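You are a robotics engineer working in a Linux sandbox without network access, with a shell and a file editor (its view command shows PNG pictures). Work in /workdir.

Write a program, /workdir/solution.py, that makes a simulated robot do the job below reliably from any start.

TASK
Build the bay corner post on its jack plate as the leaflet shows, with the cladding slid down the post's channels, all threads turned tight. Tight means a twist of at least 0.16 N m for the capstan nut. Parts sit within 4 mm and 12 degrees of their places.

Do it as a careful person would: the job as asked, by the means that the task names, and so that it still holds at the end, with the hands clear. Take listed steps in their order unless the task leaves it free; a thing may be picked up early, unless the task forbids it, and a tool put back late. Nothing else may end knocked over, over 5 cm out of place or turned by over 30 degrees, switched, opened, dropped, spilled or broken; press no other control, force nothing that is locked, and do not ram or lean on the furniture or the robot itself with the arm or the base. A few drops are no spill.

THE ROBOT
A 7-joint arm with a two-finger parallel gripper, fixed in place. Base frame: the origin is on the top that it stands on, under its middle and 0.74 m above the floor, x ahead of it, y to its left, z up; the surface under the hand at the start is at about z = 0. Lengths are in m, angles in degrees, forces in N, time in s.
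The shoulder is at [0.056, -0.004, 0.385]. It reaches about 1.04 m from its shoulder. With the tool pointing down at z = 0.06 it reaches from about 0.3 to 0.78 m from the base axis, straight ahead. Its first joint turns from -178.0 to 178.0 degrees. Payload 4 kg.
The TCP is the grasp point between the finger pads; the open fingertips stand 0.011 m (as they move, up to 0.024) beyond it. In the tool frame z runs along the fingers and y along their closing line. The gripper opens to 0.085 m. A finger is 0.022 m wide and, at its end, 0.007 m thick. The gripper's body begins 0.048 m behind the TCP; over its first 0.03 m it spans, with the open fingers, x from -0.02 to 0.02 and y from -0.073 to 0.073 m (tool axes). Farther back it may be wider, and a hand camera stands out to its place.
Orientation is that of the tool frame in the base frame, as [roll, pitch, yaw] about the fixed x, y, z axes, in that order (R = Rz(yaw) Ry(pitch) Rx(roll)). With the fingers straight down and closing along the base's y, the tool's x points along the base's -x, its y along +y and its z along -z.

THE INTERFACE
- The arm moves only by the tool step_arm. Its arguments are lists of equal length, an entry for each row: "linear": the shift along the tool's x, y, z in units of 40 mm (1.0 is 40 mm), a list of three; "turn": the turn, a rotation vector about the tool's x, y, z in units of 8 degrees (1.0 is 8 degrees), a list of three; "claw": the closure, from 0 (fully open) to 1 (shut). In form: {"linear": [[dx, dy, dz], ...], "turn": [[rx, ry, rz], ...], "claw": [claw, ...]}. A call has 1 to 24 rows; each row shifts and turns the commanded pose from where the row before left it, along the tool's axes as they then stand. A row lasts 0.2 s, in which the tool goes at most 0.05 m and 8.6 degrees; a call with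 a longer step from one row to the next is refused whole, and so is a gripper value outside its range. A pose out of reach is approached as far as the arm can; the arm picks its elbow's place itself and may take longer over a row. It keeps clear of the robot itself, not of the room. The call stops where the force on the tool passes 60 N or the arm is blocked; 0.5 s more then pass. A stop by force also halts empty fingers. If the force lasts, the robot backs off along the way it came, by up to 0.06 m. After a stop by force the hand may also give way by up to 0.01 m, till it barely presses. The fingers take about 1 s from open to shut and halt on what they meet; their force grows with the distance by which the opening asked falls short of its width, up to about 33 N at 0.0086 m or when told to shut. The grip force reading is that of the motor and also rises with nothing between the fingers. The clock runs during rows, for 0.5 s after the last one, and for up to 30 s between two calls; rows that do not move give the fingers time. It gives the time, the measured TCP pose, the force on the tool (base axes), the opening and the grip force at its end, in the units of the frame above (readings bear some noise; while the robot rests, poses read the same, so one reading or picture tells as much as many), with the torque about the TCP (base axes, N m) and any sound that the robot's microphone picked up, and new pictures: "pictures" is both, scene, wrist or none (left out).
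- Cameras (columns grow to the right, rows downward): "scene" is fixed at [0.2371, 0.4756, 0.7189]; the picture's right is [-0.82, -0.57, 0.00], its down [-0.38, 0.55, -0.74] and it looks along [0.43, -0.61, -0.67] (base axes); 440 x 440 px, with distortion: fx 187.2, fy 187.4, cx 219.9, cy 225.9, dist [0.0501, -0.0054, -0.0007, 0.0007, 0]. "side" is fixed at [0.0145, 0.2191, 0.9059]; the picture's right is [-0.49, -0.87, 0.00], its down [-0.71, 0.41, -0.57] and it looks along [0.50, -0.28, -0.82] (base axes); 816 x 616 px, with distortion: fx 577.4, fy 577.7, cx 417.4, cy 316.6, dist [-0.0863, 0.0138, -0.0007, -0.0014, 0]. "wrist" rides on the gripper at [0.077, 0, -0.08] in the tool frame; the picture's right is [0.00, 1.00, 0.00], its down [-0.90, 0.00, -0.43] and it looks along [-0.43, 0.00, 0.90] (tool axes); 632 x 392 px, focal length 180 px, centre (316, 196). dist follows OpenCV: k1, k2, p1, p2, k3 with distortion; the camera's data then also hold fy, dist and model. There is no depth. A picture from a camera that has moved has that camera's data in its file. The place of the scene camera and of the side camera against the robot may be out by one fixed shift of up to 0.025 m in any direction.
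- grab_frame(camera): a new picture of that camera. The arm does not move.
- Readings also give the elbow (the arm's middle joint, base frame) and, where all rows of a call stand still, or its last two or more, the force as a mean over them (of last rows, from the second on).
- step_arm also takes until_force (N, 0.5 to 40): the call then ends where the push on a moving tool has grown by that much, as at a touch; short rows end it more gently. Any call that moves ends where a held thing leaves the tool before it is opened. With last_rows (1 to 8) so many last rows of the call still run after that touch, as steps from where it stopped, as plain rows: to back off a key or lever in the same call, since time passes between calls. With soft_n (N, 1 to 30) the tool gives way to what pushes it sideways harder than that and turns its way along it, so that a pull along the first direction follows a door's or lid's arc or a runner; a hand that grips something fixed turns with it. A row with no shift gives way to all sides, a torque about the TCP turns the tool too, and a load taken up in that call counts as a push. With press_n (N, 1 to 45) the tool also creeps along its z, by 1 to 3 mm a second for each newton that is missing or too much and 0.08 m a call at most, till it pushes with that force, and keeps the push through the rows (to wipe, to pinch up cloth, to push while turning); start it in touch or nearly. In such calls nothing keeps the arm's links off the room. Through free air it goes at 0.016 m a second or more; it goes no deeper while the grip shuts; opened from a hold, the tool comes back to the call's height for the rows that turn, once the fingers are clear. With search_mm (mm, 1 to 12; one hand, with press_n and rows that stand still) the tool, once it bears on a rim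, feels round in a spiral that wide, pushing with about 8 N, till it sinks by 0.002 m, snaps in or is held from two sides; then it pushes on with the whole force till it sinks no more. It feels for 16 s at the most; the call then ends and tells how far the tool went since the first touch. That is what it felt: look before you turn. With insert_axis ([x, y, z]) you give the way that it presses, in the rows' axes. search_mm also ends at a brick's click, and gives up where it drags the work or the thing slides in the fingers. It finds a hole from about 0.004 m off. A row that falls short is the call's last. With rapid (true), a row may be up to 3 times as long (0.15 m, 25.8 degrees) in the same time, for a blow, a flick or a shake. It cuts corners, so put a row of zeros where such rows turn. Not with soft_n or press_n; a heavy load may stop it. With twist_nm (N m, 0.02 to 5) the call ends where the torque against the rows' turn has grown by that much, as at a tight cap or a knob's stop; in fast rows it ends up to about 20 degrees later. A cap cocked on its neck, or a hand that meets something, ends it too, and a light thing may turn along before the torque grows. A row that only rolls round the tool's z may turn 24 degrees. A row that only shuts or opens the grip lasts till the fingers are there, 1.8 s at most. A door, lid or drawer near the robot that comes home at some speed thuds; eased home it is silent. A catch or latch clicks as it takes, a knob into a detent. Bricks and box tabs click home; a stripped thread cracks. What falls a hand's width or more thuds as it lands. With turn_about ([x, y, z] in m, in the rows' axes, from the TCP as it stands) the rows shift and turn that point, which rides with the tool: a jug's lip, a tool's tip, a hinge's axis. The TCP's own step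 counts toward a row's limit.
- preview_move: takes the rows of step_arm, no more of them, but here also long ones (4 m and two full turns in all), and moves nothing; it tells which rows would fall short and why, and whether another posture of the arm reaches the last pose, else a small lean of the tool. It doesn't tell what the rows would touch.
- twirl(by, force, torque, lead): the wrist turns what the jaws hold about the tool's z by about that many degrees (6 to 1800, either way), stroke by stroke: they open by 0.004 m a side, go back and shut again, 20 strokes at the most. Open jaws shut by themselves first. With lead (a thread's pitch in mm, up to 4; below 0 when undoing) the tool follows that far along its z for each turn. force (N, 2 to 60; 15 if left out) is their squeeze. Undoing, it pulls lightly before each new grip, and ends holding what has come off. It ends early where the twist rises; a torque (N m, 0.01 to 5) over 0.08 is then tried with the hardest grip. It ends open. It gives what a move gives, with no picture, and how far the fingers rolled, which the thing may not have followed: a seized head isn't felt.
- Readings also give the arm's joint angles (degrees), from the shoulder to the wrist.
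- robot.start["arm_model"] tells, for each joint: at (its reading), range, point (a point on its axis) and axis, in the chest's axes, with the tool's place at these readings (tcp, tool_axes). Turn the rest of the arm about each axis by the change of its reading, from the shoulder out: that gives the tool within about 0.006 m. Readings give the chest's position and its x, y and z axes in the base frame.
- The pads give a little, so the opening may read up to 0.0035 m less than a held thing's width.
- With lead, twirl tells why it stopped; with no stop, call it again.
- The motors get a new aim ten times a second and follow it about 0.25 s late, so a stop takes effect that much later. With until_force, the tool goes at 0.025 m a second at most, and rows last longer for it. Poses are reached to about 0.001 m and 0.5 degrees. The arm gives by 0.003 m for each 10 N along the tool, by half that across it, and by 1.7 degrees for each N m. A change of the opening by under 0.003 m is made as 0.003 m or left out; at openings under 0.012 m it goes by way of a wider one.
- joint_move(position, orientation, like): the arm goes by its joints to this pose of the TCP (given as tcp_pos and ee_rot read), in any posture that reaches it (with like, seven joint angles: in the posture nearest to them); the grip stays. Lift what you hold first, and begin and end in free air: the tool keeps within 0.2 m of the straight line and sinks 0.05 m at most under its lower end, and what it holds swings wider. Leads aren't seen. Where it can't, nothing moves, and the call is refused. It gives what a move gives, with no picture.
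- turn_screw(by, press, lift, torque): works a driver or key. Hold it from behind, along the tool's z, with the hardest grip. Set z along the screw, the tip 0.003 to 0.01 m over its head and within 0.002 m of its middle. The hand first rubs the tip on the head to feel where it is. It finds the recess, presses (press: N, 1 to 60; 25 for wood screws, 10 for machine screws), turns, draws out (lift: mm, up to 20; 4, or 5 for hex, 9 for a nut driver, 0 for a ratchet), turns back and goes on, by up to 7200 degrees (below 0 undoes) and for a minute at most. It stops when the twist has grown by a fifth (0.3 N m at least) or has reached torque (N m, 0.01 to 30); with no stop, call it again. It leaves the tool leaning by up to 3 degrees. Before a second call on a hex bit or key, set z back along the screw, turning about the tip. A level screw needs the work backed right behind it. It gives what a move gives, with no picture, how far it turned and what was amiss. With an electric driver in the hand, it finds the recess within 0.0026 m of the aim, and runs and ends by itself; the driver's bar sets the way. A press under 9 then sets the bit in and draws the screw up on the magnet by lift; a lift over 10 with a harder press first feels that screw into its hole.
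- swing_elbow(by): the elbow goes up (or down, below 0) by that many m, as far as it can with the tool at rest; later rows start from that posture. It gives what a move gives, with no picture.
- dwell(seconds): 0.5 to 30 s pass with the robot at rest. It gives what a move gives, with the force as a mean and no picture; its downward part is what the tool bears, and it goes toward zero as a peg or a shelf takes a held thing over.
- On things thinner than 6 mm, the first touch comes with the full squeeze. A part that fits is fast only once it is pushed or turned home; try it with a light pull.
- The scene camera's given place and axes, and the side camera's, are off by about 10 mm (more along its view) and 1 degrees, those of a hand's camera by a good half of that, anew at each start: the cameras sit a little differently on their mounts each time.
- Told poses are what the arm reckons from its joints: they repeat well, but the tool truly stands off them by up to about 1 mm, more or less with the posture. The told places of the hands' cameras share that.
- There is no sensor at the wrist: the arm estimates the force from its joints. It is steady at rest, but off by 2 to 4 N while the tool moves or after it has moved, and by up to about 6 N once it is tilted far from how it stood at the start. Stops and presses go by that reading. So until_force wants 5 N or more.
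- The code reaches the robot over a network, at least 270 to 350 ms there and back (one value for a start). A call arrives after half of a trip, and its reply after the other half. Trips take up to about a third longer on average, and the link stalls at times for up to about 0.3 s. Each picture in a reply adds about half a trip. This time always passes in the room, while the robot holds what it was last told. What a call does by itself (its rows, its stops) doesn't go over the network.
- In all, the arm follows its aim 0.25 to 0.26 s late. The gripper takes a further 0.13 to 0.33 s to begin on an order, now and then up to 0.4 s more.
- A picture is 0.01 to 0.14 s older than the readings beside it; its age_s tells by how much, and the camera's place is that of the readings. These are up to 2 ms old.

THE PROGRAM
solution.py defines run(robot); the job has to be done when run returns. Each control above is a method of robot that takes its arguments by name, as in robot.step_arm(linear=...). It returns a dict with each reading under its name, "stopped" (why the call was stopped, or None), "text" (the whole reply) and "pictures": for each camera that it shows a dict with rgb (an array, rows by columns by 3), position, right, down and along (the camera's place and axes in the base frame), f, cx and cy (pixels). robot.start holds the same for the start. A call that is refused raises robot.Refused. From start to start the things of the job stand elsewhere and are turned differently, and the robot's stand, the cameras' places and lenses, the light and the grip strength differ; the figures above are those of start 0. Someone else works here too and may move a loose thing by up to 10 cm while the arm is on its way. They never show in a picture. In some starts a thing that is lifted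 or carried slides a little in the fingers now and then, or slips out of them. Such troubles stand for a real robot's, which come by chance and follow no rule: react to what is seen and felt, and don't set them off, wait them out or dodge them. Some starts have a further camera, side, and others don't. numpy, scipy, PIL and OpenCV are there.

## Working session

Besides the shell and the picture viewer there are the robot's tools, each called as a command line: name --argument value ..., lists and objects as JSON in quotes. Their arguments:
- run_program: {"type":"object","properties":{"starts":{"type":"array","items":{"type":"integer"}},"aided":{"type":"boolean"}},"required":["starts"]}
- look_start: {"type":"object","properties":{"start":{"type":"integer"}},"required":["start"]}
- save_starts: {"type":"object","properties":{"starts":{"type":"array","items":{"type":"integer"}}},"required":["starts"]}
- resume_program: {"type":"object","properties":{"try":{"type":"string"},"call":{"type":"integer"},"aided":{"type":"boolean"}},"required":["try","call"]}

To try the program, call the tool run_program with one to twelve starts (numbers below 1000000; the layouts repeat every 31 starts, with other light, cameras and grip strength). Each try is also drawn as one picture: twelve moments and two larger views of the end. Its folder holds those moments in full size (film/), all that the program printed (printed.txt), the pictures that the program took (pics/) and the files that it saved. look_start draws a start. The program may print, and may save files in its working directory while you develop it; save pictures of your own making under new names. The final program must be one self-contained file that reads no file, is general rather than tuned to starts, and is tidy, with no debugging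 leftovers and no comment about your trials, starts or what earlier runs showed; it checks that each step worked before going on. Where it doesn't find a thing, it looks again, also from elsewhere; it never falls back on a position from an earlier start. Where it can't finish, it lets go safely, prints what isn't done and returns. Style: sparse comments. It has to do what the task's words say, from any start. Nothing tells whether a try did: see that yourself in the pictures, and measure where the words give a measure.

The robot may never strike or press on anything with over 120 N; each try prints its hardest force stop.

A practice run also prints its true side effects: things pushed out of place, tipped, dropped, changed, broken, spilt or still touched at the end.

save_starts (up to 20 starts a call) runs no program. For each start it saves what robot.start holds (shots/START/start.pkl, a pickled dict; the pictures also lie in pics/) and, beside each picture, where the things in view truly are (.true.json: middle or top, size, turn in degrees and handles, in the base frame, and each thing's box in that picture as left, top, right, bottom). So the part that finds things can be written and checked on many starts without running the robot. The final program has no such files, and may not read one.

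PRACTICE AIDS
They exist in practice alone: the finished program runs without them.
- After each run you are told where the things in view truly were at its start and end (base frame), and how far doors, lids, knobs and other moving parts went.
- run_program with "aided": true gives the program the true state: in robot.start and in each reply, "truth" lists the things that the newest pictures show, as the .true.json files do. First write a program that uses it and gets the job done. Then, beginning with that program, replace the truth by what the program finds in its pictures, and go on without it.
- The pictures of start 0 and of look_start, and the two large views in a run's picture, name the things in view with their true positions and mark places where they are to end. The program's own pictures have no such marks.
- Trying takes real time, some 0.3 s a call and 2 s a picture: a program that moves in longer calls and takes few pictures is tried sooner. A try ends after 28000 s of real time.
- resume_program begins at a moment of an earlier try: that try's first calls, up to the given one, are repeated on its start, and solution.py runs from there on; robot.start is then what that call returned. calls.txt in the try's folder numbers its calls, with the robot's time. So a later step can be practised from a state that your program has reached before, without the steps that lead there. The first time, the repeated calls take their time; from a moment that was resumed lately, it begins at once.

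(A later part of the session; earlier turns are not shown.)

run_program --starts '[348,349,350,351,352,353,354,355,356,357,358,359]'

```text
start 348: the program ran to its end; ended at 954 s after 342 calls; force stops 0; side effects: none; picture: runs/056_start348/film.png
truly, at the start (base frame, m): thrust washer middle [0.55, -0.129, 0.004], turned 33.0 degrees; post foot middle [0.65, 0.199, 0.015], turned 24.0 degrees; corner post middle [0.756, 0.381, 0.055], turned -98.0 degrees; frame adaptor middle [0.437, 0.046, 0.055], turned -43.0 degrees; frame adaptor middle [0.397, -0.174, 0.055], turned 16.0 degrees; corner cover middle [0.466, 0.257, 0.055], turned -39.0 degrees; post head middle [0.489, -0.054, 0.02], turned -152.0 degrees; capstan nut middle [0.748, 0.089, 0.009], turned -141.0 degrees; leaflet middle [0.793, -0.096, 0.133], turned -134.0 degrees; jack plate middle [0.537, 0.099, 0.03], turned -135.0 degrees
truly, at the end (base frame, m): thrust washer middle [0.538, 0.099, 0.036], turned 63.0 degrees; post foot middle [0.538, 0.099, 0.055], turned 45.0 degrees; corner post middle [0.538, 0.099, 0.101], turned -45.0 degrees; frame adaptor middle [0.516, 0.076, 0.101], turned -135.0 degrees; frame adaptor middle [0.561, 0.076, 0.101], turned -45.0 degrees; corner cover middle [0.539, 0.106, 0.101], turned 45.0 degrees; post head middle [0.539, 0.099, 0.158], turned -135.0 degrees; capstan nut middle [0.537, 0.099, 0.023], turned -153.0 degrees; jack plate middle [0.537, 0.099, 0.03], turned -136.0 degrees; leaflet middle [0.793, -0.096, 0.133], turned -134.0 degrees
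the adaptor slipped out of the fingers; looking for it
the adaptor was not set down upright; looking for it
The post is built.

start 349: the program ran to its end; ended at 757 s after 275 calls; force stops 0; side effects: none; picture: runs/056_start349/film.png
truly, at the start (base frame, m): thrust washer middle [0.363, -0.115, 0.004], turned -14.0 degrees; post foot middle [0.483, 0.017, 0.015], turned 94.0 degrees; corner post middle [0.577, 0.306, 0.055], turned -75.0 degrees; frame adaptor middle [0.569, -0.058, 0.055], turned -101.0 degrees; frame adaptor middle [0.394, -0.04, 0.055], turned 170.0 degrees; corner cover middle [0.69, 0.467, 0.055], turned 143.0 degrees; post head middle [0.232, -0.196, 0.02], turned 145.0 degrees; capstan nut middle [0.396, 0.193, 0.009], turned -136.0 degrees; jack plate middle [0.537, 0.17, 0.03], turned -135.0 degrees
truly, at the end (base frame, m): thrust washer middle [0.538, 0.171, 0.036], turned 98.0 degrees; post foot middle [0.537, 0.17, 0.055], turned 135.0 degrees; corner post middle [0.537, 0.17, 0.101], turned -45.0 degrees; frame adaptor middle [0.56, 0.147, 0.101], turned -45.0 degrees; frame adaptor middle [0.515, 0.147, 0.101], turned -135.0 degrees; corner cover middle [0.537, 0.177, 0.101], turned 45.0 degrees; post head middle [0.537, 0.17, 0.158], turned -135.0 degrees; capstan nut middle [0.537, 0.17, 0.023], turned -135.0 degrees; jack plate middle [0.537, 0.17, 0.03], turned -136.0 degrees; leaflet middle [0.757, -0.087, 0.133], turned -137.0 degrees
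the cover has moved; looking for it
The post is built.

start 350: the program ran to its end; ended at 668 s after 239 calls; force stops 0; side effects: none; picture: runs/056_start350/film.png
truly, at the start (base frame, m): thrust washer middle [0.541, -0.094, 0.004], turned -64.0 degrees; post foot middle [0.684, 0.075, 0.015], turned -56.0 degrees; corner post middle [0.887, 0.284, 0.055], turned -144.0 degrees; frame adaptor middle [0.378, 0.085, 0.055], turned 152.0 degrees; frame adaptor middle [0.51, 0.069, 0.055], turned -51.0 degrees; corner cover middle [0.644, 0.388, 0.055], turned -30.0 degrees; post head middle [0.368, -0.141, 0.02], turned 157.0 degrees; capstan nut middle [0.391, -0.017, 0.009], turned -145.0 degrees; jack plate middle [0.608, 0.17, 0.03], turned -135.0 degrees
truly, at the end (base frame, m): thrust washer middle [0.609, 0.17, 0.036], turned -34.0 degrees; post foot middle [0.608, 0.17, 0.055], turned -44.0 degrees; corner post middle [0.608, 0.17, 0.101], turned -134.0 degrees; frame adaptor middle [0.632, 0.147, 0.101], turned -44.0 degrees; frame adaptor middle [0.586, 0.147, 0.101], turned -134.0 degrees; corner cover middle [0.608, 0.178, 0.101], turned 46.0 degrees; post head middle [0.609, 0.17, 0.158], turned -134.0 degrees; capstan nut middle [0.608, 0.17, 0.023], turned -122.0 degrees; jack plate middle [0.608, 0.17, 0.03], turned -136.0 degrees; leaflet middle [0.861, -0.048, 0.133], turned -135.0 degrees
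The post is built.

start 351: the program ran to its end; ended at 710 s after 253 calls; force stops 0; side effects: none; picture: runs/056_start351/film.png
truly, at the start (base frame, m): thrust washer middle [0.622, -0.061, 0.004], turned -125.0 degrees; post foot middle [0.505, 0.163, 0.015], turned -141.0 degrees; corner post middle [0.307, 0.342, 0.055], turned -12.0 degrees; frame adaptor middle [0.648, 0.023, 0.055], turned -24.0 degrees; frame adaptor middle [0.533, 0.03, 0.055], turned -110.0 degrees; corner cover middle [0.336, 0.106, 0.055], turned -37.0 degrees; post head middle [0.746, -0.224, 0.02], turned -20.0 degrees; capstan nut middle [0.483, -0.073, 0.009], turned 62.0 degrees; leaflet middle [0.707, 0.214, 0.133], turned -43.0 degrees; jack plate middle [0.431, 0.007, 0.03], turned -45.0 degrees
truly, at the end (base frame, m): thrust washer middle [0.432, 0.008, 0.036], turned -158.0 degrees; post foot middle [0.431, 0.008, 0.055], turned -136.0 degrees; corner post middle [0.432, 0.007, 0.101], turned -46.0 degrees; frame adaptor middle [0.455, 0.029, 0.101], turned 44.0 degrees; frame adaptor middle [0.455, -0.016, 0.101], turned -46.0 degrees; corner cover middle [0.425, 0.007, 0.101], turned 134.0 degrees; post head middle [0.433, 0.007, 0.158], turned -46.0 degrees; capstan nut middle [0.431, 0.007, 0.023], turned 120.0 degrees; jack plate middle [0.431, 0.007, 0.03], turned -46.0 degrees; leaflet middle [0.707, 0.214, 0.133], turned -43.0 degrees
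The post is built.

start 352: the program ran to its end; ended at 323 s after 112 calls; force stops 0; side effects: none; picture: runs/056_start352/film.png
truly, at the start (base frame, m): thrust washer middle [0.431, -0.069, 0.004], turned 155.0 degrees; post foot middle [0.693, 0.271, 0.015], turned -52.0 degrees; corner post middle [0.849, 0.242, 0.055], turned 20.0 degrees; frame adaptor middle [0.635, 0.016, 0.055], turned 31.0 degrees; frame adaptor middle [0.726, 0.053, 0.055], turned 112.0 degrees; corner cover middle [0.72, 0.149, 0.055], turned -130.0 degrees; post head middle [0.339, -0.007, 0.02], turned 5.0 degrees; capstan nut middle [0.446, 0.106, 0.009], turned -128.0 degrees; leaflet middle [0.779, -0.112, 0.133], turned -130.0 degrees; jack plate middle [0.573, 0.135, 0.03], turned -135.0 degrees
truly, at the end (base frame, m): 
the nut slipped out of the fingers; looking for it
Stopped: not found: nut. Not fitted: nut, washer, foot, post, cover, adaptor, adaptor, head

start 353: the program ran to its end; ended at 666 s after 234 calls; force stops 0; side effects: none; picture: runs/056_start353/film.png
truly, at the start (base frame, m): thrust washer middle [0.7, 0.008, 0.004], turned 127.0 degrees; post foot middle [0.393, 0.348, 0.015], turned 48.0 degrees; corner post middle [0.057, 0.32, 0.055], turned -45.0 degrees; frame adaptor middle [0.517, 0.154, 0.055], turned -121.0 degrees; frame adaptor middle [0.708, 0.461, 0.055], turned -176.0 degrees; corner cover middle [0.16, 0.188, 0.055], turned -46.0 degrees; post head middle [0.719, 0.265, 0.02], turned -161.0 degrees; capstan nut middle [0.505, 0.265, 0.009], turned -175.0 degrees; leaflet middle [0.368, 0.537, 0.133], turned 2.0 degrees; jack plate middle [0.4, 0.21, 0.03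], turned 0.0 degrees
truly, at the end (base frame, m): thrust washer middle [0.4, 0.21, 0.036], turned 157.0 degrees; post foot middle [0.4, 0.211, 0.055], turned -1.0 degrees; corner post middle [0.4, 0.211, 0.101], turned 179.0 degrees; frame adaptor middle [0.4, 0.244, 0.101], turned 89.0 degrees; frame adaptor middle [0.432, 0.211, 0.101], turned -1.0 degrees; corner cover middle [0.394, 0.207, 0.101], turned 179.0 degrees; post head middle [0.4, 0.212, 0.158], turned 179.0 degrees; capstan nut middle [0.4, 0.21, 0.023], turned -175.0 degrees; jack plate middle [0.4, 0.21, 0.03], turned -1.0 degrees; leaflet middle [0.368, 0.537, 0.133], turned 2.0 degrees
The post is built.

start 354: the program ran to its end; ended at 735 s after 273 calls; force stops 0; side effects: none; picture: runs/056_start354/film.png
truly, at the start (base frame, m): thrust washer middle [0.661, -0.146, 0.004], turned 104.0 degrees; post foot middle [0.232, 0.272, 0.015], turned -56.0 degrees; corner post middle [0.047, 0.34, 0.055], turned -174.0 degrees; frame adaptor middle [0.325, 0.062, 0.055], turned -21.0 degrees; frame adaptor middle [0.465, 0.136, 0.055], turned -37.0 degrees; corner cover middle [0.375, 0.311, 0.055], turned -149.0 degrees; post head middle [0.489, -0.12, 0.02], turned -166.0 degrees; capstan nut middle [0.515, 0.077, 0.009], turned 66.0 degrees; leaflet middle [0.515, 0.416, 0.133], turned -46.0 degrees; jack plate middle [0.29, 0.148, 0.03], turned -45.0 degrees
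truly, at the end (base frame, m): thrust washer middle [0.291, 0.148, 0.036], turned 158.0 degrees; post foot middle [0.29, 0.148, 0.055], turned -136.0 degrees; corner post middle [0.29, 0.147, 0.101], turned 135.0 degrees; frame adaptor middle [0.312, 0.124, 0.101], turned -46.0 degrees; frame adaptor middle [0.313, 0.169, 0.101], turned 44.0 degrees; corner cover middle [0.283, 0.147, 0.101], turned 134.0 degrees; post head middle [0.29, 0.148, 0.158], turned -135.0 degrees; capstan nut middle [0.29, 0.148, 0.023], turned 113.0 degrees; jack plate middle [0.29, 0.148, 0.03], turned -46.0 degrees; leaflet middle [0.515, 0.416, 0.133], turned -46.0 degrees
The post is built.

start 355: the program ran to its end; ended at 1175 s after 414 calls; force stops 0; side effects: none; picture: runs/056_start355/film.png
truly, at the start (base frame, m): thrust washer middle [0.661, -0.309, 0.004], turned -151.0 degrees; post foot middle [0.397, -0.125, 0.015], turned 91.0 degrees; corner post middle [0.521, -0.086, 0.055], turned 175.0 degrees; frame adaptor middle [0.789, -0.338, 0.055], turned 142.0 degrees; frame adaptor middle [0.699, -0.237, 0.055], turned -35.0 degrees; corner cover middle [0.676, -0.129, 0.055], turned -129.0 degrees; post head middle [0.49, -0.416, 0.02], turned -133.0 degrees; capstan nut middle [0.454, -0.27, 0.009], turned 138.0 degrees; jack plate middle [0.573, -0.205, 0.03], turned -45.0 degrees
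truly, at the end (base frame, m): thrust washer middle [0.573, -0.205, 0.036], turned -81.0 degrees; post foot middle [0.573, -0.205, 0.055], turned 133.0 degrees; corner post middle [0.573, -0.206, 0.101], turned 134.0 degrees; frame adaptor middle [0.596, -0.183, 0.101], turned 43.0 degrees; frame adaptor middle [0.594, -0.229, 0.101], turned -47.0 degrees; corner cover middle [0.565, -0.205, 0.101], turned 134.0 degrees; post head middle [0.573, -0.206, 0.158], turned -136.0 degrees; capstan nut middle [0.573, -0.205, 0.023], turned 134.0 degrees; jack plate middle [0.573, -0.205, 0.03], turned -46.0 degrees; leaflet middle [0.726, 0.11, 0.133], turned -38.0 degrees
the foot slipped out of the fingers; looking for it
the cover slipped out of the fingers; looking for it
the adaptor has moved; looking for it
The post is built.

start 356: the program ran to its end; ended at 832 s after 307 calls; force stops 0; side effects: none; picture: runs/056_start356/film.png
truly, at the start (base frame, m): thrust washer middle [0.393, -0.029, 0.004], turned 112.0 degrees; post foot middle [0.467, 0.092, 0.015], turned 29.0 degrees; corner post middle [0.305, 0.541, 0.055], turned 30.0 degrees; frame adaptor middle [0.324, 0.066, 0.055], turned 53.0 degrees; frame adaptor middle [0.531, -0.125, 0.055], turned -133.0 degrees; corner cover middle [0.337, 0.422, 0.055], turned -167.0 degrees; post head middle [0.317, -0.207, 0.02], turned -3.0 degrees; capstan nut middle [0.215, -0.038, 0.009], turned -176.0 degrees; jack plate middle [0.31, 0.2, 0.03], turned -90.0 degrees; leaflet middle [0.659, 0.184, 0.133], turned -90.0 degrees
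truly, at the end (base frame, m): thrust washer middle [0.311, 0.2, 0.036], turned 142.0 degrees; post foot middle [0.31, 0.2, 0.055], turned 0.0 degrees; corner post middle [0.311, 0.2, 0.101], turned 0.0 degrees; frame adaptor middle [0.31, 0.168, 0.101], turned -91.0 degrees; frame adaptor middle [0.343, 0.2, 0.101], turned 0.0 degrees; corner cover middle [0.306, 0.206, 0.101], turned 90.0 degrees; post head middle [0.311, 0.201, 0.158], turned 90.0 degrees; capstan nut middle [0.31, 0.2, 0.023], turned 121.0 degrees; jack plate middle [0.31, 0.2, 0.03], turned -90.0 degrees; leaflet middle [0.659, 0.184, 0.133], turned -90.0 degrees
the adaptor slipped out of the fingers; looking for it
The post is built.

start 357: the program ran to its end; ended at 678 s after 259 calls; force stops 0; side effects: none; picture: runs/056_start357/film.png
truly, at the start (base frame, m): thrust washer middle [0.567, 0.149, 0.004], turned 171.0 degrees; post foot middle [0.496, 0.291, 0.015], turned 60.0 degrees; corner post middle [0.729, 0.107, 0.055], turned 176.0 degrees; frame adaptor middle [0.501, -0.123, 0.055], turned -92.0 degrees; frame adaptor middle [0.44, -0.247, 0.055], turned 20.0 degrees; corner cover middle [0.689, 0.002, 0.055], turned 97.0 degrees; post head middle [0.328, -0.021, 0.02], turned -173.0 degrees; capstan nut middle [0.616, 0.108, 0.009], turned 50.0 degrees; jack plate middle [0.502, 0.064, 0.03], turned -135.0 degrees
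truly, at the end (base frame, m): thrust washer middle [0.502, 0.063, 0.036], turned 141.0 degrees; post foot middle [0.503, 0.064, 0.055], turned 45.0 degrees; corner post middle [0.503, 0.064, 0.101], turned 135.0 degrees; frame adaptor middle [0.526, 0.042, 0.101], turned -45.0 degrees; frame adaptor middle [0.481, 0.041, 0.101], turned -135.0 degrees; corner cover middle [0.503, 0.071, 0.101], turned 45.0 degrees; post head middle [0.504, 0.064, 0.158], turned -135.0 degrees; capstan nut middle [0.502, 0.064, 0.023], turned -100.0 degrees; jack plate middle [0.502, 0.064, 0.03], turned -136.0 degrees; leaflet middle [0.717, -0.209, 0.133], turned -136.0 degrees
The post is built.

start 358: the program ran to its end; ended at 751 s after 264 calls; force stops 0; side effects: none; picture: runs/056_start358/film.png
truly, at the start (base frame, m): thrust washer middle [0.41, 0.08, 0.004], turned 89.0 degrees; post foot middle [0.877, 0.297, 0.015], turned -105.0 degrees; corner post middle [0.777, 0.1, 0.055], turned -78.0 degrees; frame adaptor middle [0.547, -0.121, 0.055], turned -45.0 degrees; frame adaptor middle [0.579, 0.047, 0.055], turned 73.0 degrees; corner cover middle [0.698, 0.034, 0.055], turned 140.0 degrees; post head middle [0.273, -0.172, 0.02], turned 10.0 degrees; capstan nut middle [0.469, 0.041, 0.009], turned -29.0 degrees; jack plate middle [0.608, 0.17, 0.03], turned -135.0 degrees
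truly, at the end (base frame, m): thrust washer middle [0.609, 0.17, 0.036], turned 82.0 degrees; post foot middle [0.608, 0.17, 0.055], turned -44.0 degrees; corner post middle [0.609, 0.17, 0.101], turned -44.0 degrees; frame adaptor middle [0.632, 0.149, 0.101], turned -44.0 degrees; frame adaptor middle [0.586, 0.147, 0.101], turned -135.0 degrees; corner cover middle [0.609, 0.178, 0.101], turned 47.0 degrees; post head middle [0.609, 0.171, 0.158], turned 45.0 degrees; capstan nut middle [0.608, 0.17, 0.023], turned 32.0 degrees; jack plate middle [0.608, 0.17, 0.03], turned -135.0 degrees; leaflet middle [0.86, -0.073, 0.133], turned -138.0 degrees
the foot has moved; looking for it
The post is built.

start 359: the program ran to its end; ended at 963 s after 337 calls; force stops 0; side effects: none; picture: runs/056_start359/film.png
truly, at the start (base frame, m): thrust washer middle [0.51, 0.168, 0.004], turned 87.0 degrees; post foot middle [0.368, 0.377, 0.015], turned -136.0 degrees; corner post middle [0.261, 0.656, 0.055], turned -48.0 degrees; frame adaptor middle [0.399, 0.215, 0.055], turned 20.0 degrees; frame adaptor middle [0.451, -0.133, 0.055], turned -26.0 degrees; corner cover middle [0.227, 0.513, 0.055], turned -44.0 degrees; post head middle [0.328, -0.166, 0.02], turned 18.0 degrees; capstan nut middle [0.179, 0.064, 0.009], turned 61.0 degrees; jack plate middle [0.31, 0.2, 0.03], turned -90.0 degrees
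truly, at the end (base frame, m): thrust washer middle [0.311, 0.2, 0.036], turned 88.0 degrees; post foot middle [0.309, 0.2, 0.055], turned 180.0 degrees; corner post middle [0.309, 0.2, 0.101], turned -90.0 degrees; frame adaptor middle [0.309, 0.169, 0.101], turned -90.0 degrees; frame adaptor middle [0.341, 0.199, 0.101], turned 0.0 degrees; corner cover middle [0.303, 0.205, 0.101], turned 90.0 degrees; post head middle [0.309, 0.2, 0.158], turned 90.0 degrees; capstan nut middle [0.31, 0.2, 0.023], turned -91.0 degrees; jack plate middle [0.31, 0.2, 0.03], turned -91.0 degrees; leaflet middle [0.666, 0.169, 0.133], turned -88.0 degrees
the nut slipped out of the fingers; looking for it
the adaptor slipped out of the fingers; looking for it
The post is built.
```

```bash
cd /workdir; ls runs | tail -15; ls runs/056_start352 runs/056_start352/pics runs/056_start352/film; cat runs/056_start352/printed.txt; cmp solution.py dev/solution_056_clean.py && echo same
```

```text
053_start347
054_start339
055_start339
056_start348
056_start349
056_start350
056_start351
056_start352
056_start353
056_start354
056_start355
056_start356
056_start357
056_start358
056_start359
runs/056_start352:
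calls.txt
film
film.png
pics
printed.txt
solution.py

runs/056_start352/film:
00_0s.png
01_26s.png
02_43s.png
03_67s.png
04_79s.png
05_108s.png
06_128s.png
07_171s.png
08_214s.png
09_260s.png
10_289s.png
11_323s.png

runs/056_start352/pics:
000_scene.json
000_scene.png
000_side.json
000_side.png
000_wrist.json
000_wrist.png
005_wrist.json
005_wrist.png
008_wrist.json
008_wrist.png
010_wrist.json
010_wrist.png
014_wrist.json
014_wrist.png
018_wrist.json
018_wrist.png
021_wrist.json
021_wrist.png
024_wrist.json
024_wrist.png
028_wrist.json
028_wrist.png
031_wrist.json
031_wrist.png
033_wrist.json
033_wrist.png
036_wrist.json
036_wrist.png
038_wrist.json
038_wrist.png
041_wrist.json
041_wrist.png
046_wrist.json
046_wrist.png
049_wrist.json
049_wrist.png
051_wrist.json
051_wrist.png
061_wrist.json
061_wrist.png
063_wrist.json
063_wrist.png
066_wrist.json
066_wrist.png
068_wrist.json
068_wrist.png
071_wrist.json
071_wrist.png
073_wrist.json
073_wrist.png
076_wrist.json
076_wrist.png
078_wrist.json
078_wrist.png
081_wrist.json
081_wrist.png
083_wrist.json
083_wrist.png
086_wrist.json
086_wrist.png
088_wrist.json
088_wrist.png
092_wrist.json
092_wrist.png
094_wrist.json
094_wrist.png
096_wrist.json
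096_wrist.png
099_wrist.json
099_wrist.png
101_wrist.json
101_wrist.png
105_wrist.json
105_wrist.png
107_wrist.json
107_wrist.png
109_wrist.json
109_wrist.png
111_wrist.json
111_wrist.png
114_wrist.json
114_wrist.png
116_wrist.json
116_wrist.png
118_wrist.json
118_wrist.png
120_wrist.json
120_wrist.png
123_wrist.json
123_wrist.png
125_wrist.json
125_wrist.png
128_wrist.json
128_wrist.png
131_wrist.json
131_wrist.png
133_wrist.json
133_wrist.png
135_wrist.json
135_wrist.png
137_wrist.json
137_wrist.png
the nut slipped out of the fingers; looking for it
Stopped: not found: nut. Not fitted: nut, washer, foot, post, cover, adaptor, adaptor, head
same
```

```bash
cd /workdir; cut -c1-220 runs/056_start352/calls.txt | tail -120
```

```text
1 0.9 s step_arm
2 2.8 s step_arm
3 5.9 s joint_move
4 6.2 s grab_frame
5 12.8 s joint_move
6 13.1 s grab_frame
7 16.4 s joint_move
8 16.7 s grab_frame
9 26.0 s joint_move
10 30.4 s joint_move
11 30.7 s grab_frame
12 33.7 s joint_move
13 36.5 s joint_move
14 36.8 s grab_frame
15 42.9 s joint_move
16 43.2 s grab_frame
17 49.6 s joint_move
18 49.9 s grab_frame
19 53.0 s joint_move
20 55.7 s joint_move
21 56.0 s grab_frame
22 67.1 s joint_move
23 67.4 s grab_frame
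24 69.3 s joint_move
25 69.7 s grab_frame
26 72.6 s joint_move
27 72.9 s grab_frame
28 75.3 s joint_move
29 75.6 s grab_frame
30 78.6 s joint_move
31 78.9 s grab_frame
32 96.3 s step_arm
33 102.6 s joint_move
34 102.9 s grab_frame
35 108.1 s step_arm
36 108.4 s grab_frame
37 111.0 s step_arm
38 111.4 s grab_frame
39 113.7 s step_arm
40 116.0 s step_arm
41 117.6 s step_arm
42 118.6 s step_arm
43 120.6 s step_arm
44 122.1 s step_arm
45 127.7 s joint_move
46 128.0 s grab_frame
47 133.5 s joint_move
48 133.8 s grab_frame
49 139.6 s joint_move
50 139.9 s grab_frame
51 144.1 s joint_move
52 144.4 s grab_frame
53 158.6 s joint_move
54 158.9 s grab_frame
55 164.7 s joint_move
56 165.0 s grab_frame
57 171.2 s joint_move
58 171.5 s grab_frame
59 175.4 s joint_move
60 175.7 s grab_frame
61 201.1 s joint_move
62 201.4 s grab_frame
63 207.2 s joint_move
64 207.5 s grab_frame
65 213.6 s joint_move
66 213.9 s grab_frame
67 217.9 s joint_move
68 218.2 s grab_frame
69 231.3 s joint_move
70 235.3 s joint_move
71 235.6 s grab_frame
72 237.5 s joint_move
73 237.8 s grab_frame
74 240.9 s joint_move
75 241.2 s grab_frame
76 243.7 s joint_move
77 244.0 s grab_frame
78 246.9 s joint_move
79 247.2 s grab_frame
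80 254.3 s joint_move
81 260.3 s joint_move
82 260.6 s grab_frame
83 264.3 s joint_move
84 264.7 s grab_frame
85 268.2 s joint_move
86 268.5 s grab_frame
87 271.0 s joint_move
88 271.3 s grab_frame
89 274.1 s joint_move
90 274.4 s grab_frame
91 280.5 s joint_move
92 280.8 s grab_frame
93 283.3 s joint_move
94 283.6 s grab_frame
95 286.4 s joint_move
96 286.7 s grab_frame
97 289.1 s joint_move
98 289.4 s grab_frame
99 291.5 s joint_move
100 291.8 s grab_frame
101 297.4 s joint_move
102 301.3 s joint_move
103 301.6 s grab_frame
104 304.7 s joint_move
105 305.2 s grab_frame
106 309.1 s joint_move
107 309.4 s grab_frame
108 311.9 s joint_move
109 312.2 s grab_frame
110 315.2 s joint_move
111 315.5 s grab_frame
112 322.8 s step_arm
```

View /workdir/runs/056_start352/film.png

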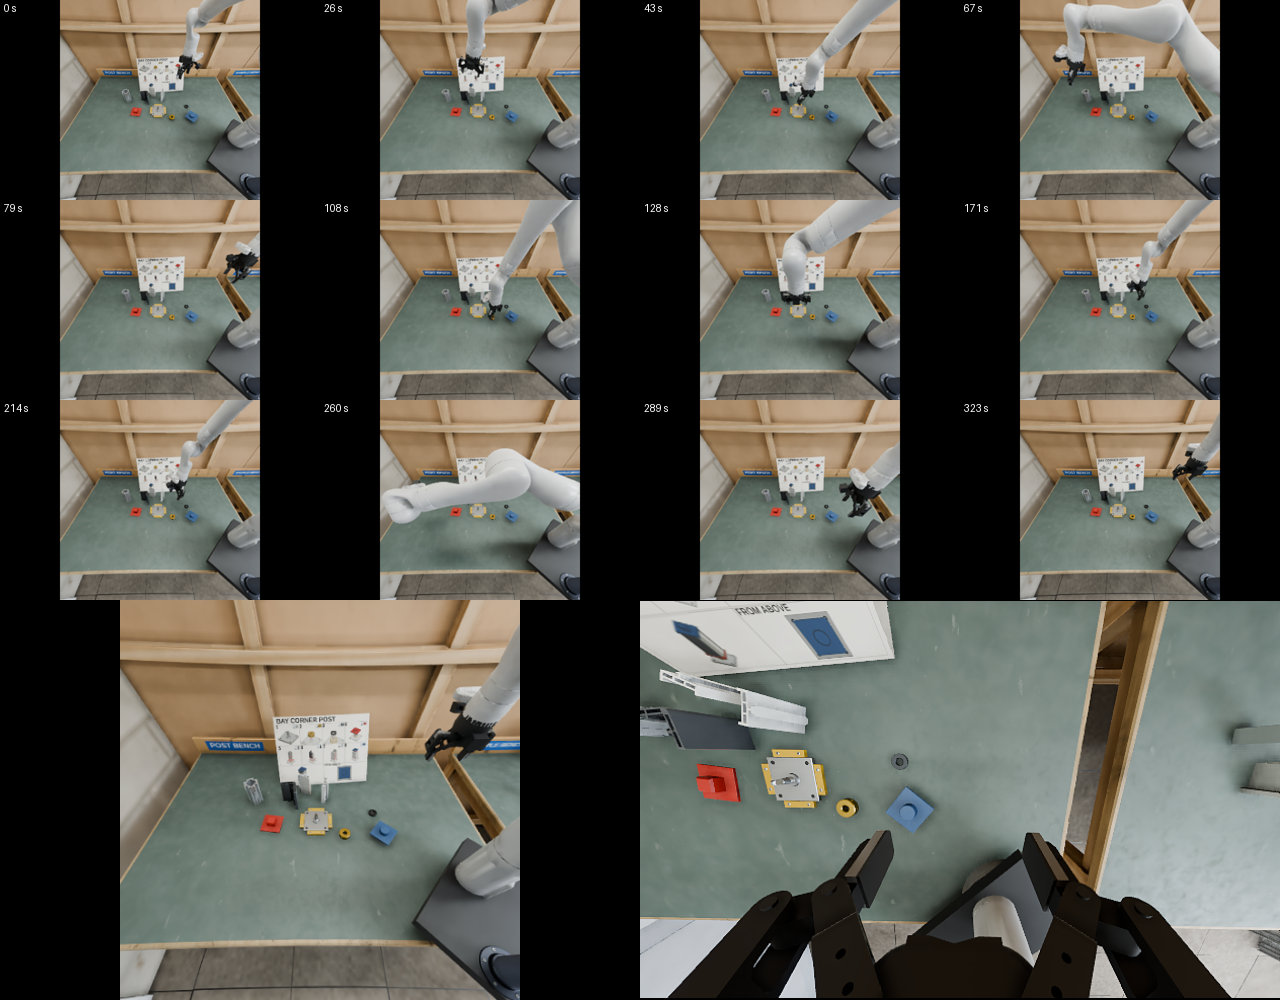

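```bash
cd /workdir; wc -l src/*; cat dev/build.sh; cat dev/replay.py; cat dev/mkresume.py; cat dev/t100.py; cat dev/t101.py
```

```text
  146 src/a_geometry.py
  252 src/b_shapes.py
  103 src/c_arm.py
  216 src/d_eye.py
  236 src/e_finder.py
  166 src/f_mover.py
  199 src/g_survey.py
  306 src/h_planner.py
  311 src/i_job.py
 1935 total
#!/bin/bash
# usage: build.sh extra files...
cd /workdir; cat src/[a-z]_*.py > solution.py; for f in "$@"; do cat dev/$f >> solution.py; done; python3 -c "import ast;ast.parse(open('/workdir/solution.py').read())"
import pickle,sys,io,contextlib,os
class Halt(BaseException): pass
class Replay:
    class Refused(Exception): pass
    def __init__(s,log,stop): s.log=log; s.start=log[0][2]; s.i=0; s.stop=stop
    def __getattr__(s,k):
        def f(**kw):
            s.i+=1
            if s.i>s.stop or s.i>=len(s.log): raise Halt
            name,_,o=s.log[s.i]
            if name!=k: print('DIVERGED at',s.i,name,k,file=sys.stderr); raise Halt
            if isinstance(o,str): raise s.Refused(o)
            return o
        return f
def replay(run,stop=10**9,src=None,quiet=True):
    "runs the try's own program against its log; gives the namespace, the job and the log"
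    d='/workdir/runs/'+run
    log=pickle.load(open(d+'/log.pkl','rb'))
    ns={}; exec(compile(open(src or d+'/solution.py').read(),'sol','exec'),ns)
    ns['Spy'].save=lambda s:None; os.makedirs('/tmp/rp',exist_ok=True); os.chdir('/tmp/rp')
    jobs=[]; init=ns['Job'].__init__
    def hook(s,*a): jobs.append(s); init(s,*a)
    ns['Job'].__init__=hook
    with contextlib.redirect_stdout(io.StringIO() if quiet else sys.stdout):
        try: ns['run'](Replay(log,stop))
        except Halt: pass
        except Exception as e:
            import traceback; traceback.print_exc()
    return ns,jobs[0],log
import pickle,sys,numpy as np
S=pickle.load(open('/workdir/dev/refinds/%s.pkl'%sys.argv[1],'rb'))
L=lambda T:np.round(T,6).tolist()
D={k:[(n,L(T)) for n,T in S[k]] for k in('fixed','built','loose')}
D.update(mount=L(S['mount']),bench=L(S['bench']),kind=S['kind'],pose=L(S['pose']),dim=max(-9.,float(S['dim'])))
open('/workdir/dev/res.py','w').write('''
_D=%r
def _sv(s,parts):
    s.eye.mount=np.array(_D['mount']); s.bench=np.array(_D['bench']); s.overhead=s.OVERHEAD
    s.fixed=[Thing(k,np.array(T)) for k,T in _D['fixed']]; s.plate=s.fixed[1]; free=list(parts)
    for L,src in((s.built,_D['built']),(s.loose,[(_D['kind'],_D['pose'])]+_D['loose'])):
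        for k,T in src:
            p=next(p for p in free if p.kind==k); free.remove(p); p.pose=np.array(T); L.append(p)
    s.loose[0].dimmest_lying=_D['dim']
    s.recover(s.loose[0],next(p for p in parts if p not in s.built))
_in=Job.install
Job.survey=_sv; Job.install=lambda s,p:None if p in s.built else _in(s,p)
'''%D)
# saves the state at each inspect/refind of a dropped part: python3 t100.py RUN...
import sys,re,pickle,io,contextlib,os
sys.path.insert(0,'/workdir/dev')
from replay import *
def states(run):
    d='/workdir/runs/'+run; log=pickle.load(open(d+'/log.pkl','rb'))
    ns={}; exec(compile(open(d+'/solution.py').read(),'sol','exec'),ns)
    ns['Spy'].save=lambda s:None; os.makedirs('/tmp/rp/'+run,exist_ok=True); os.chdir('/tmp/rp/'+run)
    R=Replay(log,10**9); J=ns['Job']; rf=J.refind; out=[]
    V=ns['View']; vi=V.__init__
    def vinit(s,pic,gap): vi(s,pic,gap); s.src=(pic,gap); s.truth=log[R.i][2].get('truth')
    V.__init__=vinit
    def refind(s,part,views):
        th=lambda L:[(t.kind,t.pose) for t in L if t is not part]
        S=dict(run=run,call=R.i,start=log[0][2],mount=s.eye.mount,bench=s.bench,fixed=th(s.fixed),built=th(s.built),loose=th(s.loose),kind=part.kind,pose=part.pose,dim=getattr(part,'dimmest_lying',-9),views=[(v.src,v.truth) for v in views],close=[],found=None)
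        out.append(S); i0=R.i; lr=J.look_round
        def look(s_,p,dist):
            v=lr(s_,p,dist); S['close'].append((p,dist,[(x.src,x.truth) for x in v])); return v
        J.look_round=look
        try: rf(s,part,views); S['found']=part.pose
        finally:
            J.look_round=lr
            pickle.dump(S,open('/workdir/dev/refinds/%s_%d.pkl'%(run,i0),'wb'))
    J.refind=refind
    with contextlib.redirect_stdout(io.StringIO()):
        try: ns['run'](R)
        except Halt: pass
    print(run,[(S['call'],S['kind']) for S in out],flush=True)
os.makedirs('/workdir/dev/refinds',exist_ok=True)
for r in sys.argv[1:]:
    try: states(r)
    except Exception as e: print(r,'ERR',repr(e))
# refind on saved states with the current source: python3 t101.py half [pattern]
exec(open('/workdir/dev/lib.py').read())
import time
def mk(S):
    class R: start=S['start']
    j=Job(R); j.eye.mount=S['mount']; j.bench=S['bench']; j.overhead=.14
    j.fixed,j.built,j.loose=([Thing(*x) for x in S[k]] for k in ('fixed','built','loose')); j.plate=j.fixed[1]
    p=Thing(S['kind'],S['pose']); p.dimmest_lying=S['dim']; j.loose.append(p)
    for t in j.loose:
        if t.kind=='adaptor' and p.kind=='adaptor': t.dimmest_lying=S['dim']
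    def look(pt,dist):
        c=[(norm((pt-q)[:2]),v) for q,d,v in S['close'] if d==dist]
        d,v=min(c,key=lambda x:x[0]) if c else (9,[])
        j.looks.append('%.0f'%(d*1000) if d<.09 else 'far')
        return [View(*s) for s,_ in v] if d<.09 else []
    j.looks=[]; j.look_round=look
    def nope(*a): raise Trouble('scan')
    j.seek_all=nope
    return j,p,[View(*s) for s,_ in S['views']]
def err(S,p,pose):
    if pose is None: return 'none'
    t=Thing(p.kind,pose); c=[x for vs in [S['views']]+[v for _,_,v in S['close']] for _,tr in vs for x in tr or [] if NAMES.get(x['name'])==p.kind]
    if not c: return 'at %s tilt %.0f'%(np.round(t.middle*1000),tilt(pose))
    x=min(c,key=lambda x:norm(t.middle-x['centre']))
    return '%s tilt %.0f/%.0f'%(np.round((t.middle-x['centre'])*1000),tilt(pose),x.get('tilt',-1))
if __name__=='__main__':
    fs=sorted(glob.glob('/workdir/dev/refinds/*.pkl')); h=int(sys.argv[1])
    SS=[f for f in fs if len(sys.argv)<3 or any(k in f or pickle.load(open(f,'rb'))['kind']==k for k in sys.argv[2].split(','))]
    for f in SS[h::2]:
        S=pickle.load(open(f,'rb')); j,p,views=mk(S); t0=time.time(); ms=[]
        ins=j.inspect
        def i2(*a): r=ins(*a); ms.append(round(r[0],2)); return r
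        j.inspect=i2
        try: j.refind(p,views); pose=p.pose
        except Trouble: pose=p.pose if p in j.loose else None
        print(f.split('/')[-1][:-4].replace('_start',' '),p.kind,'| was',err(S,p,S['found']),'| now',err(S,p,pose),np.array(ms),'%.0fs'%(time.time()-t0),flush=True)
```

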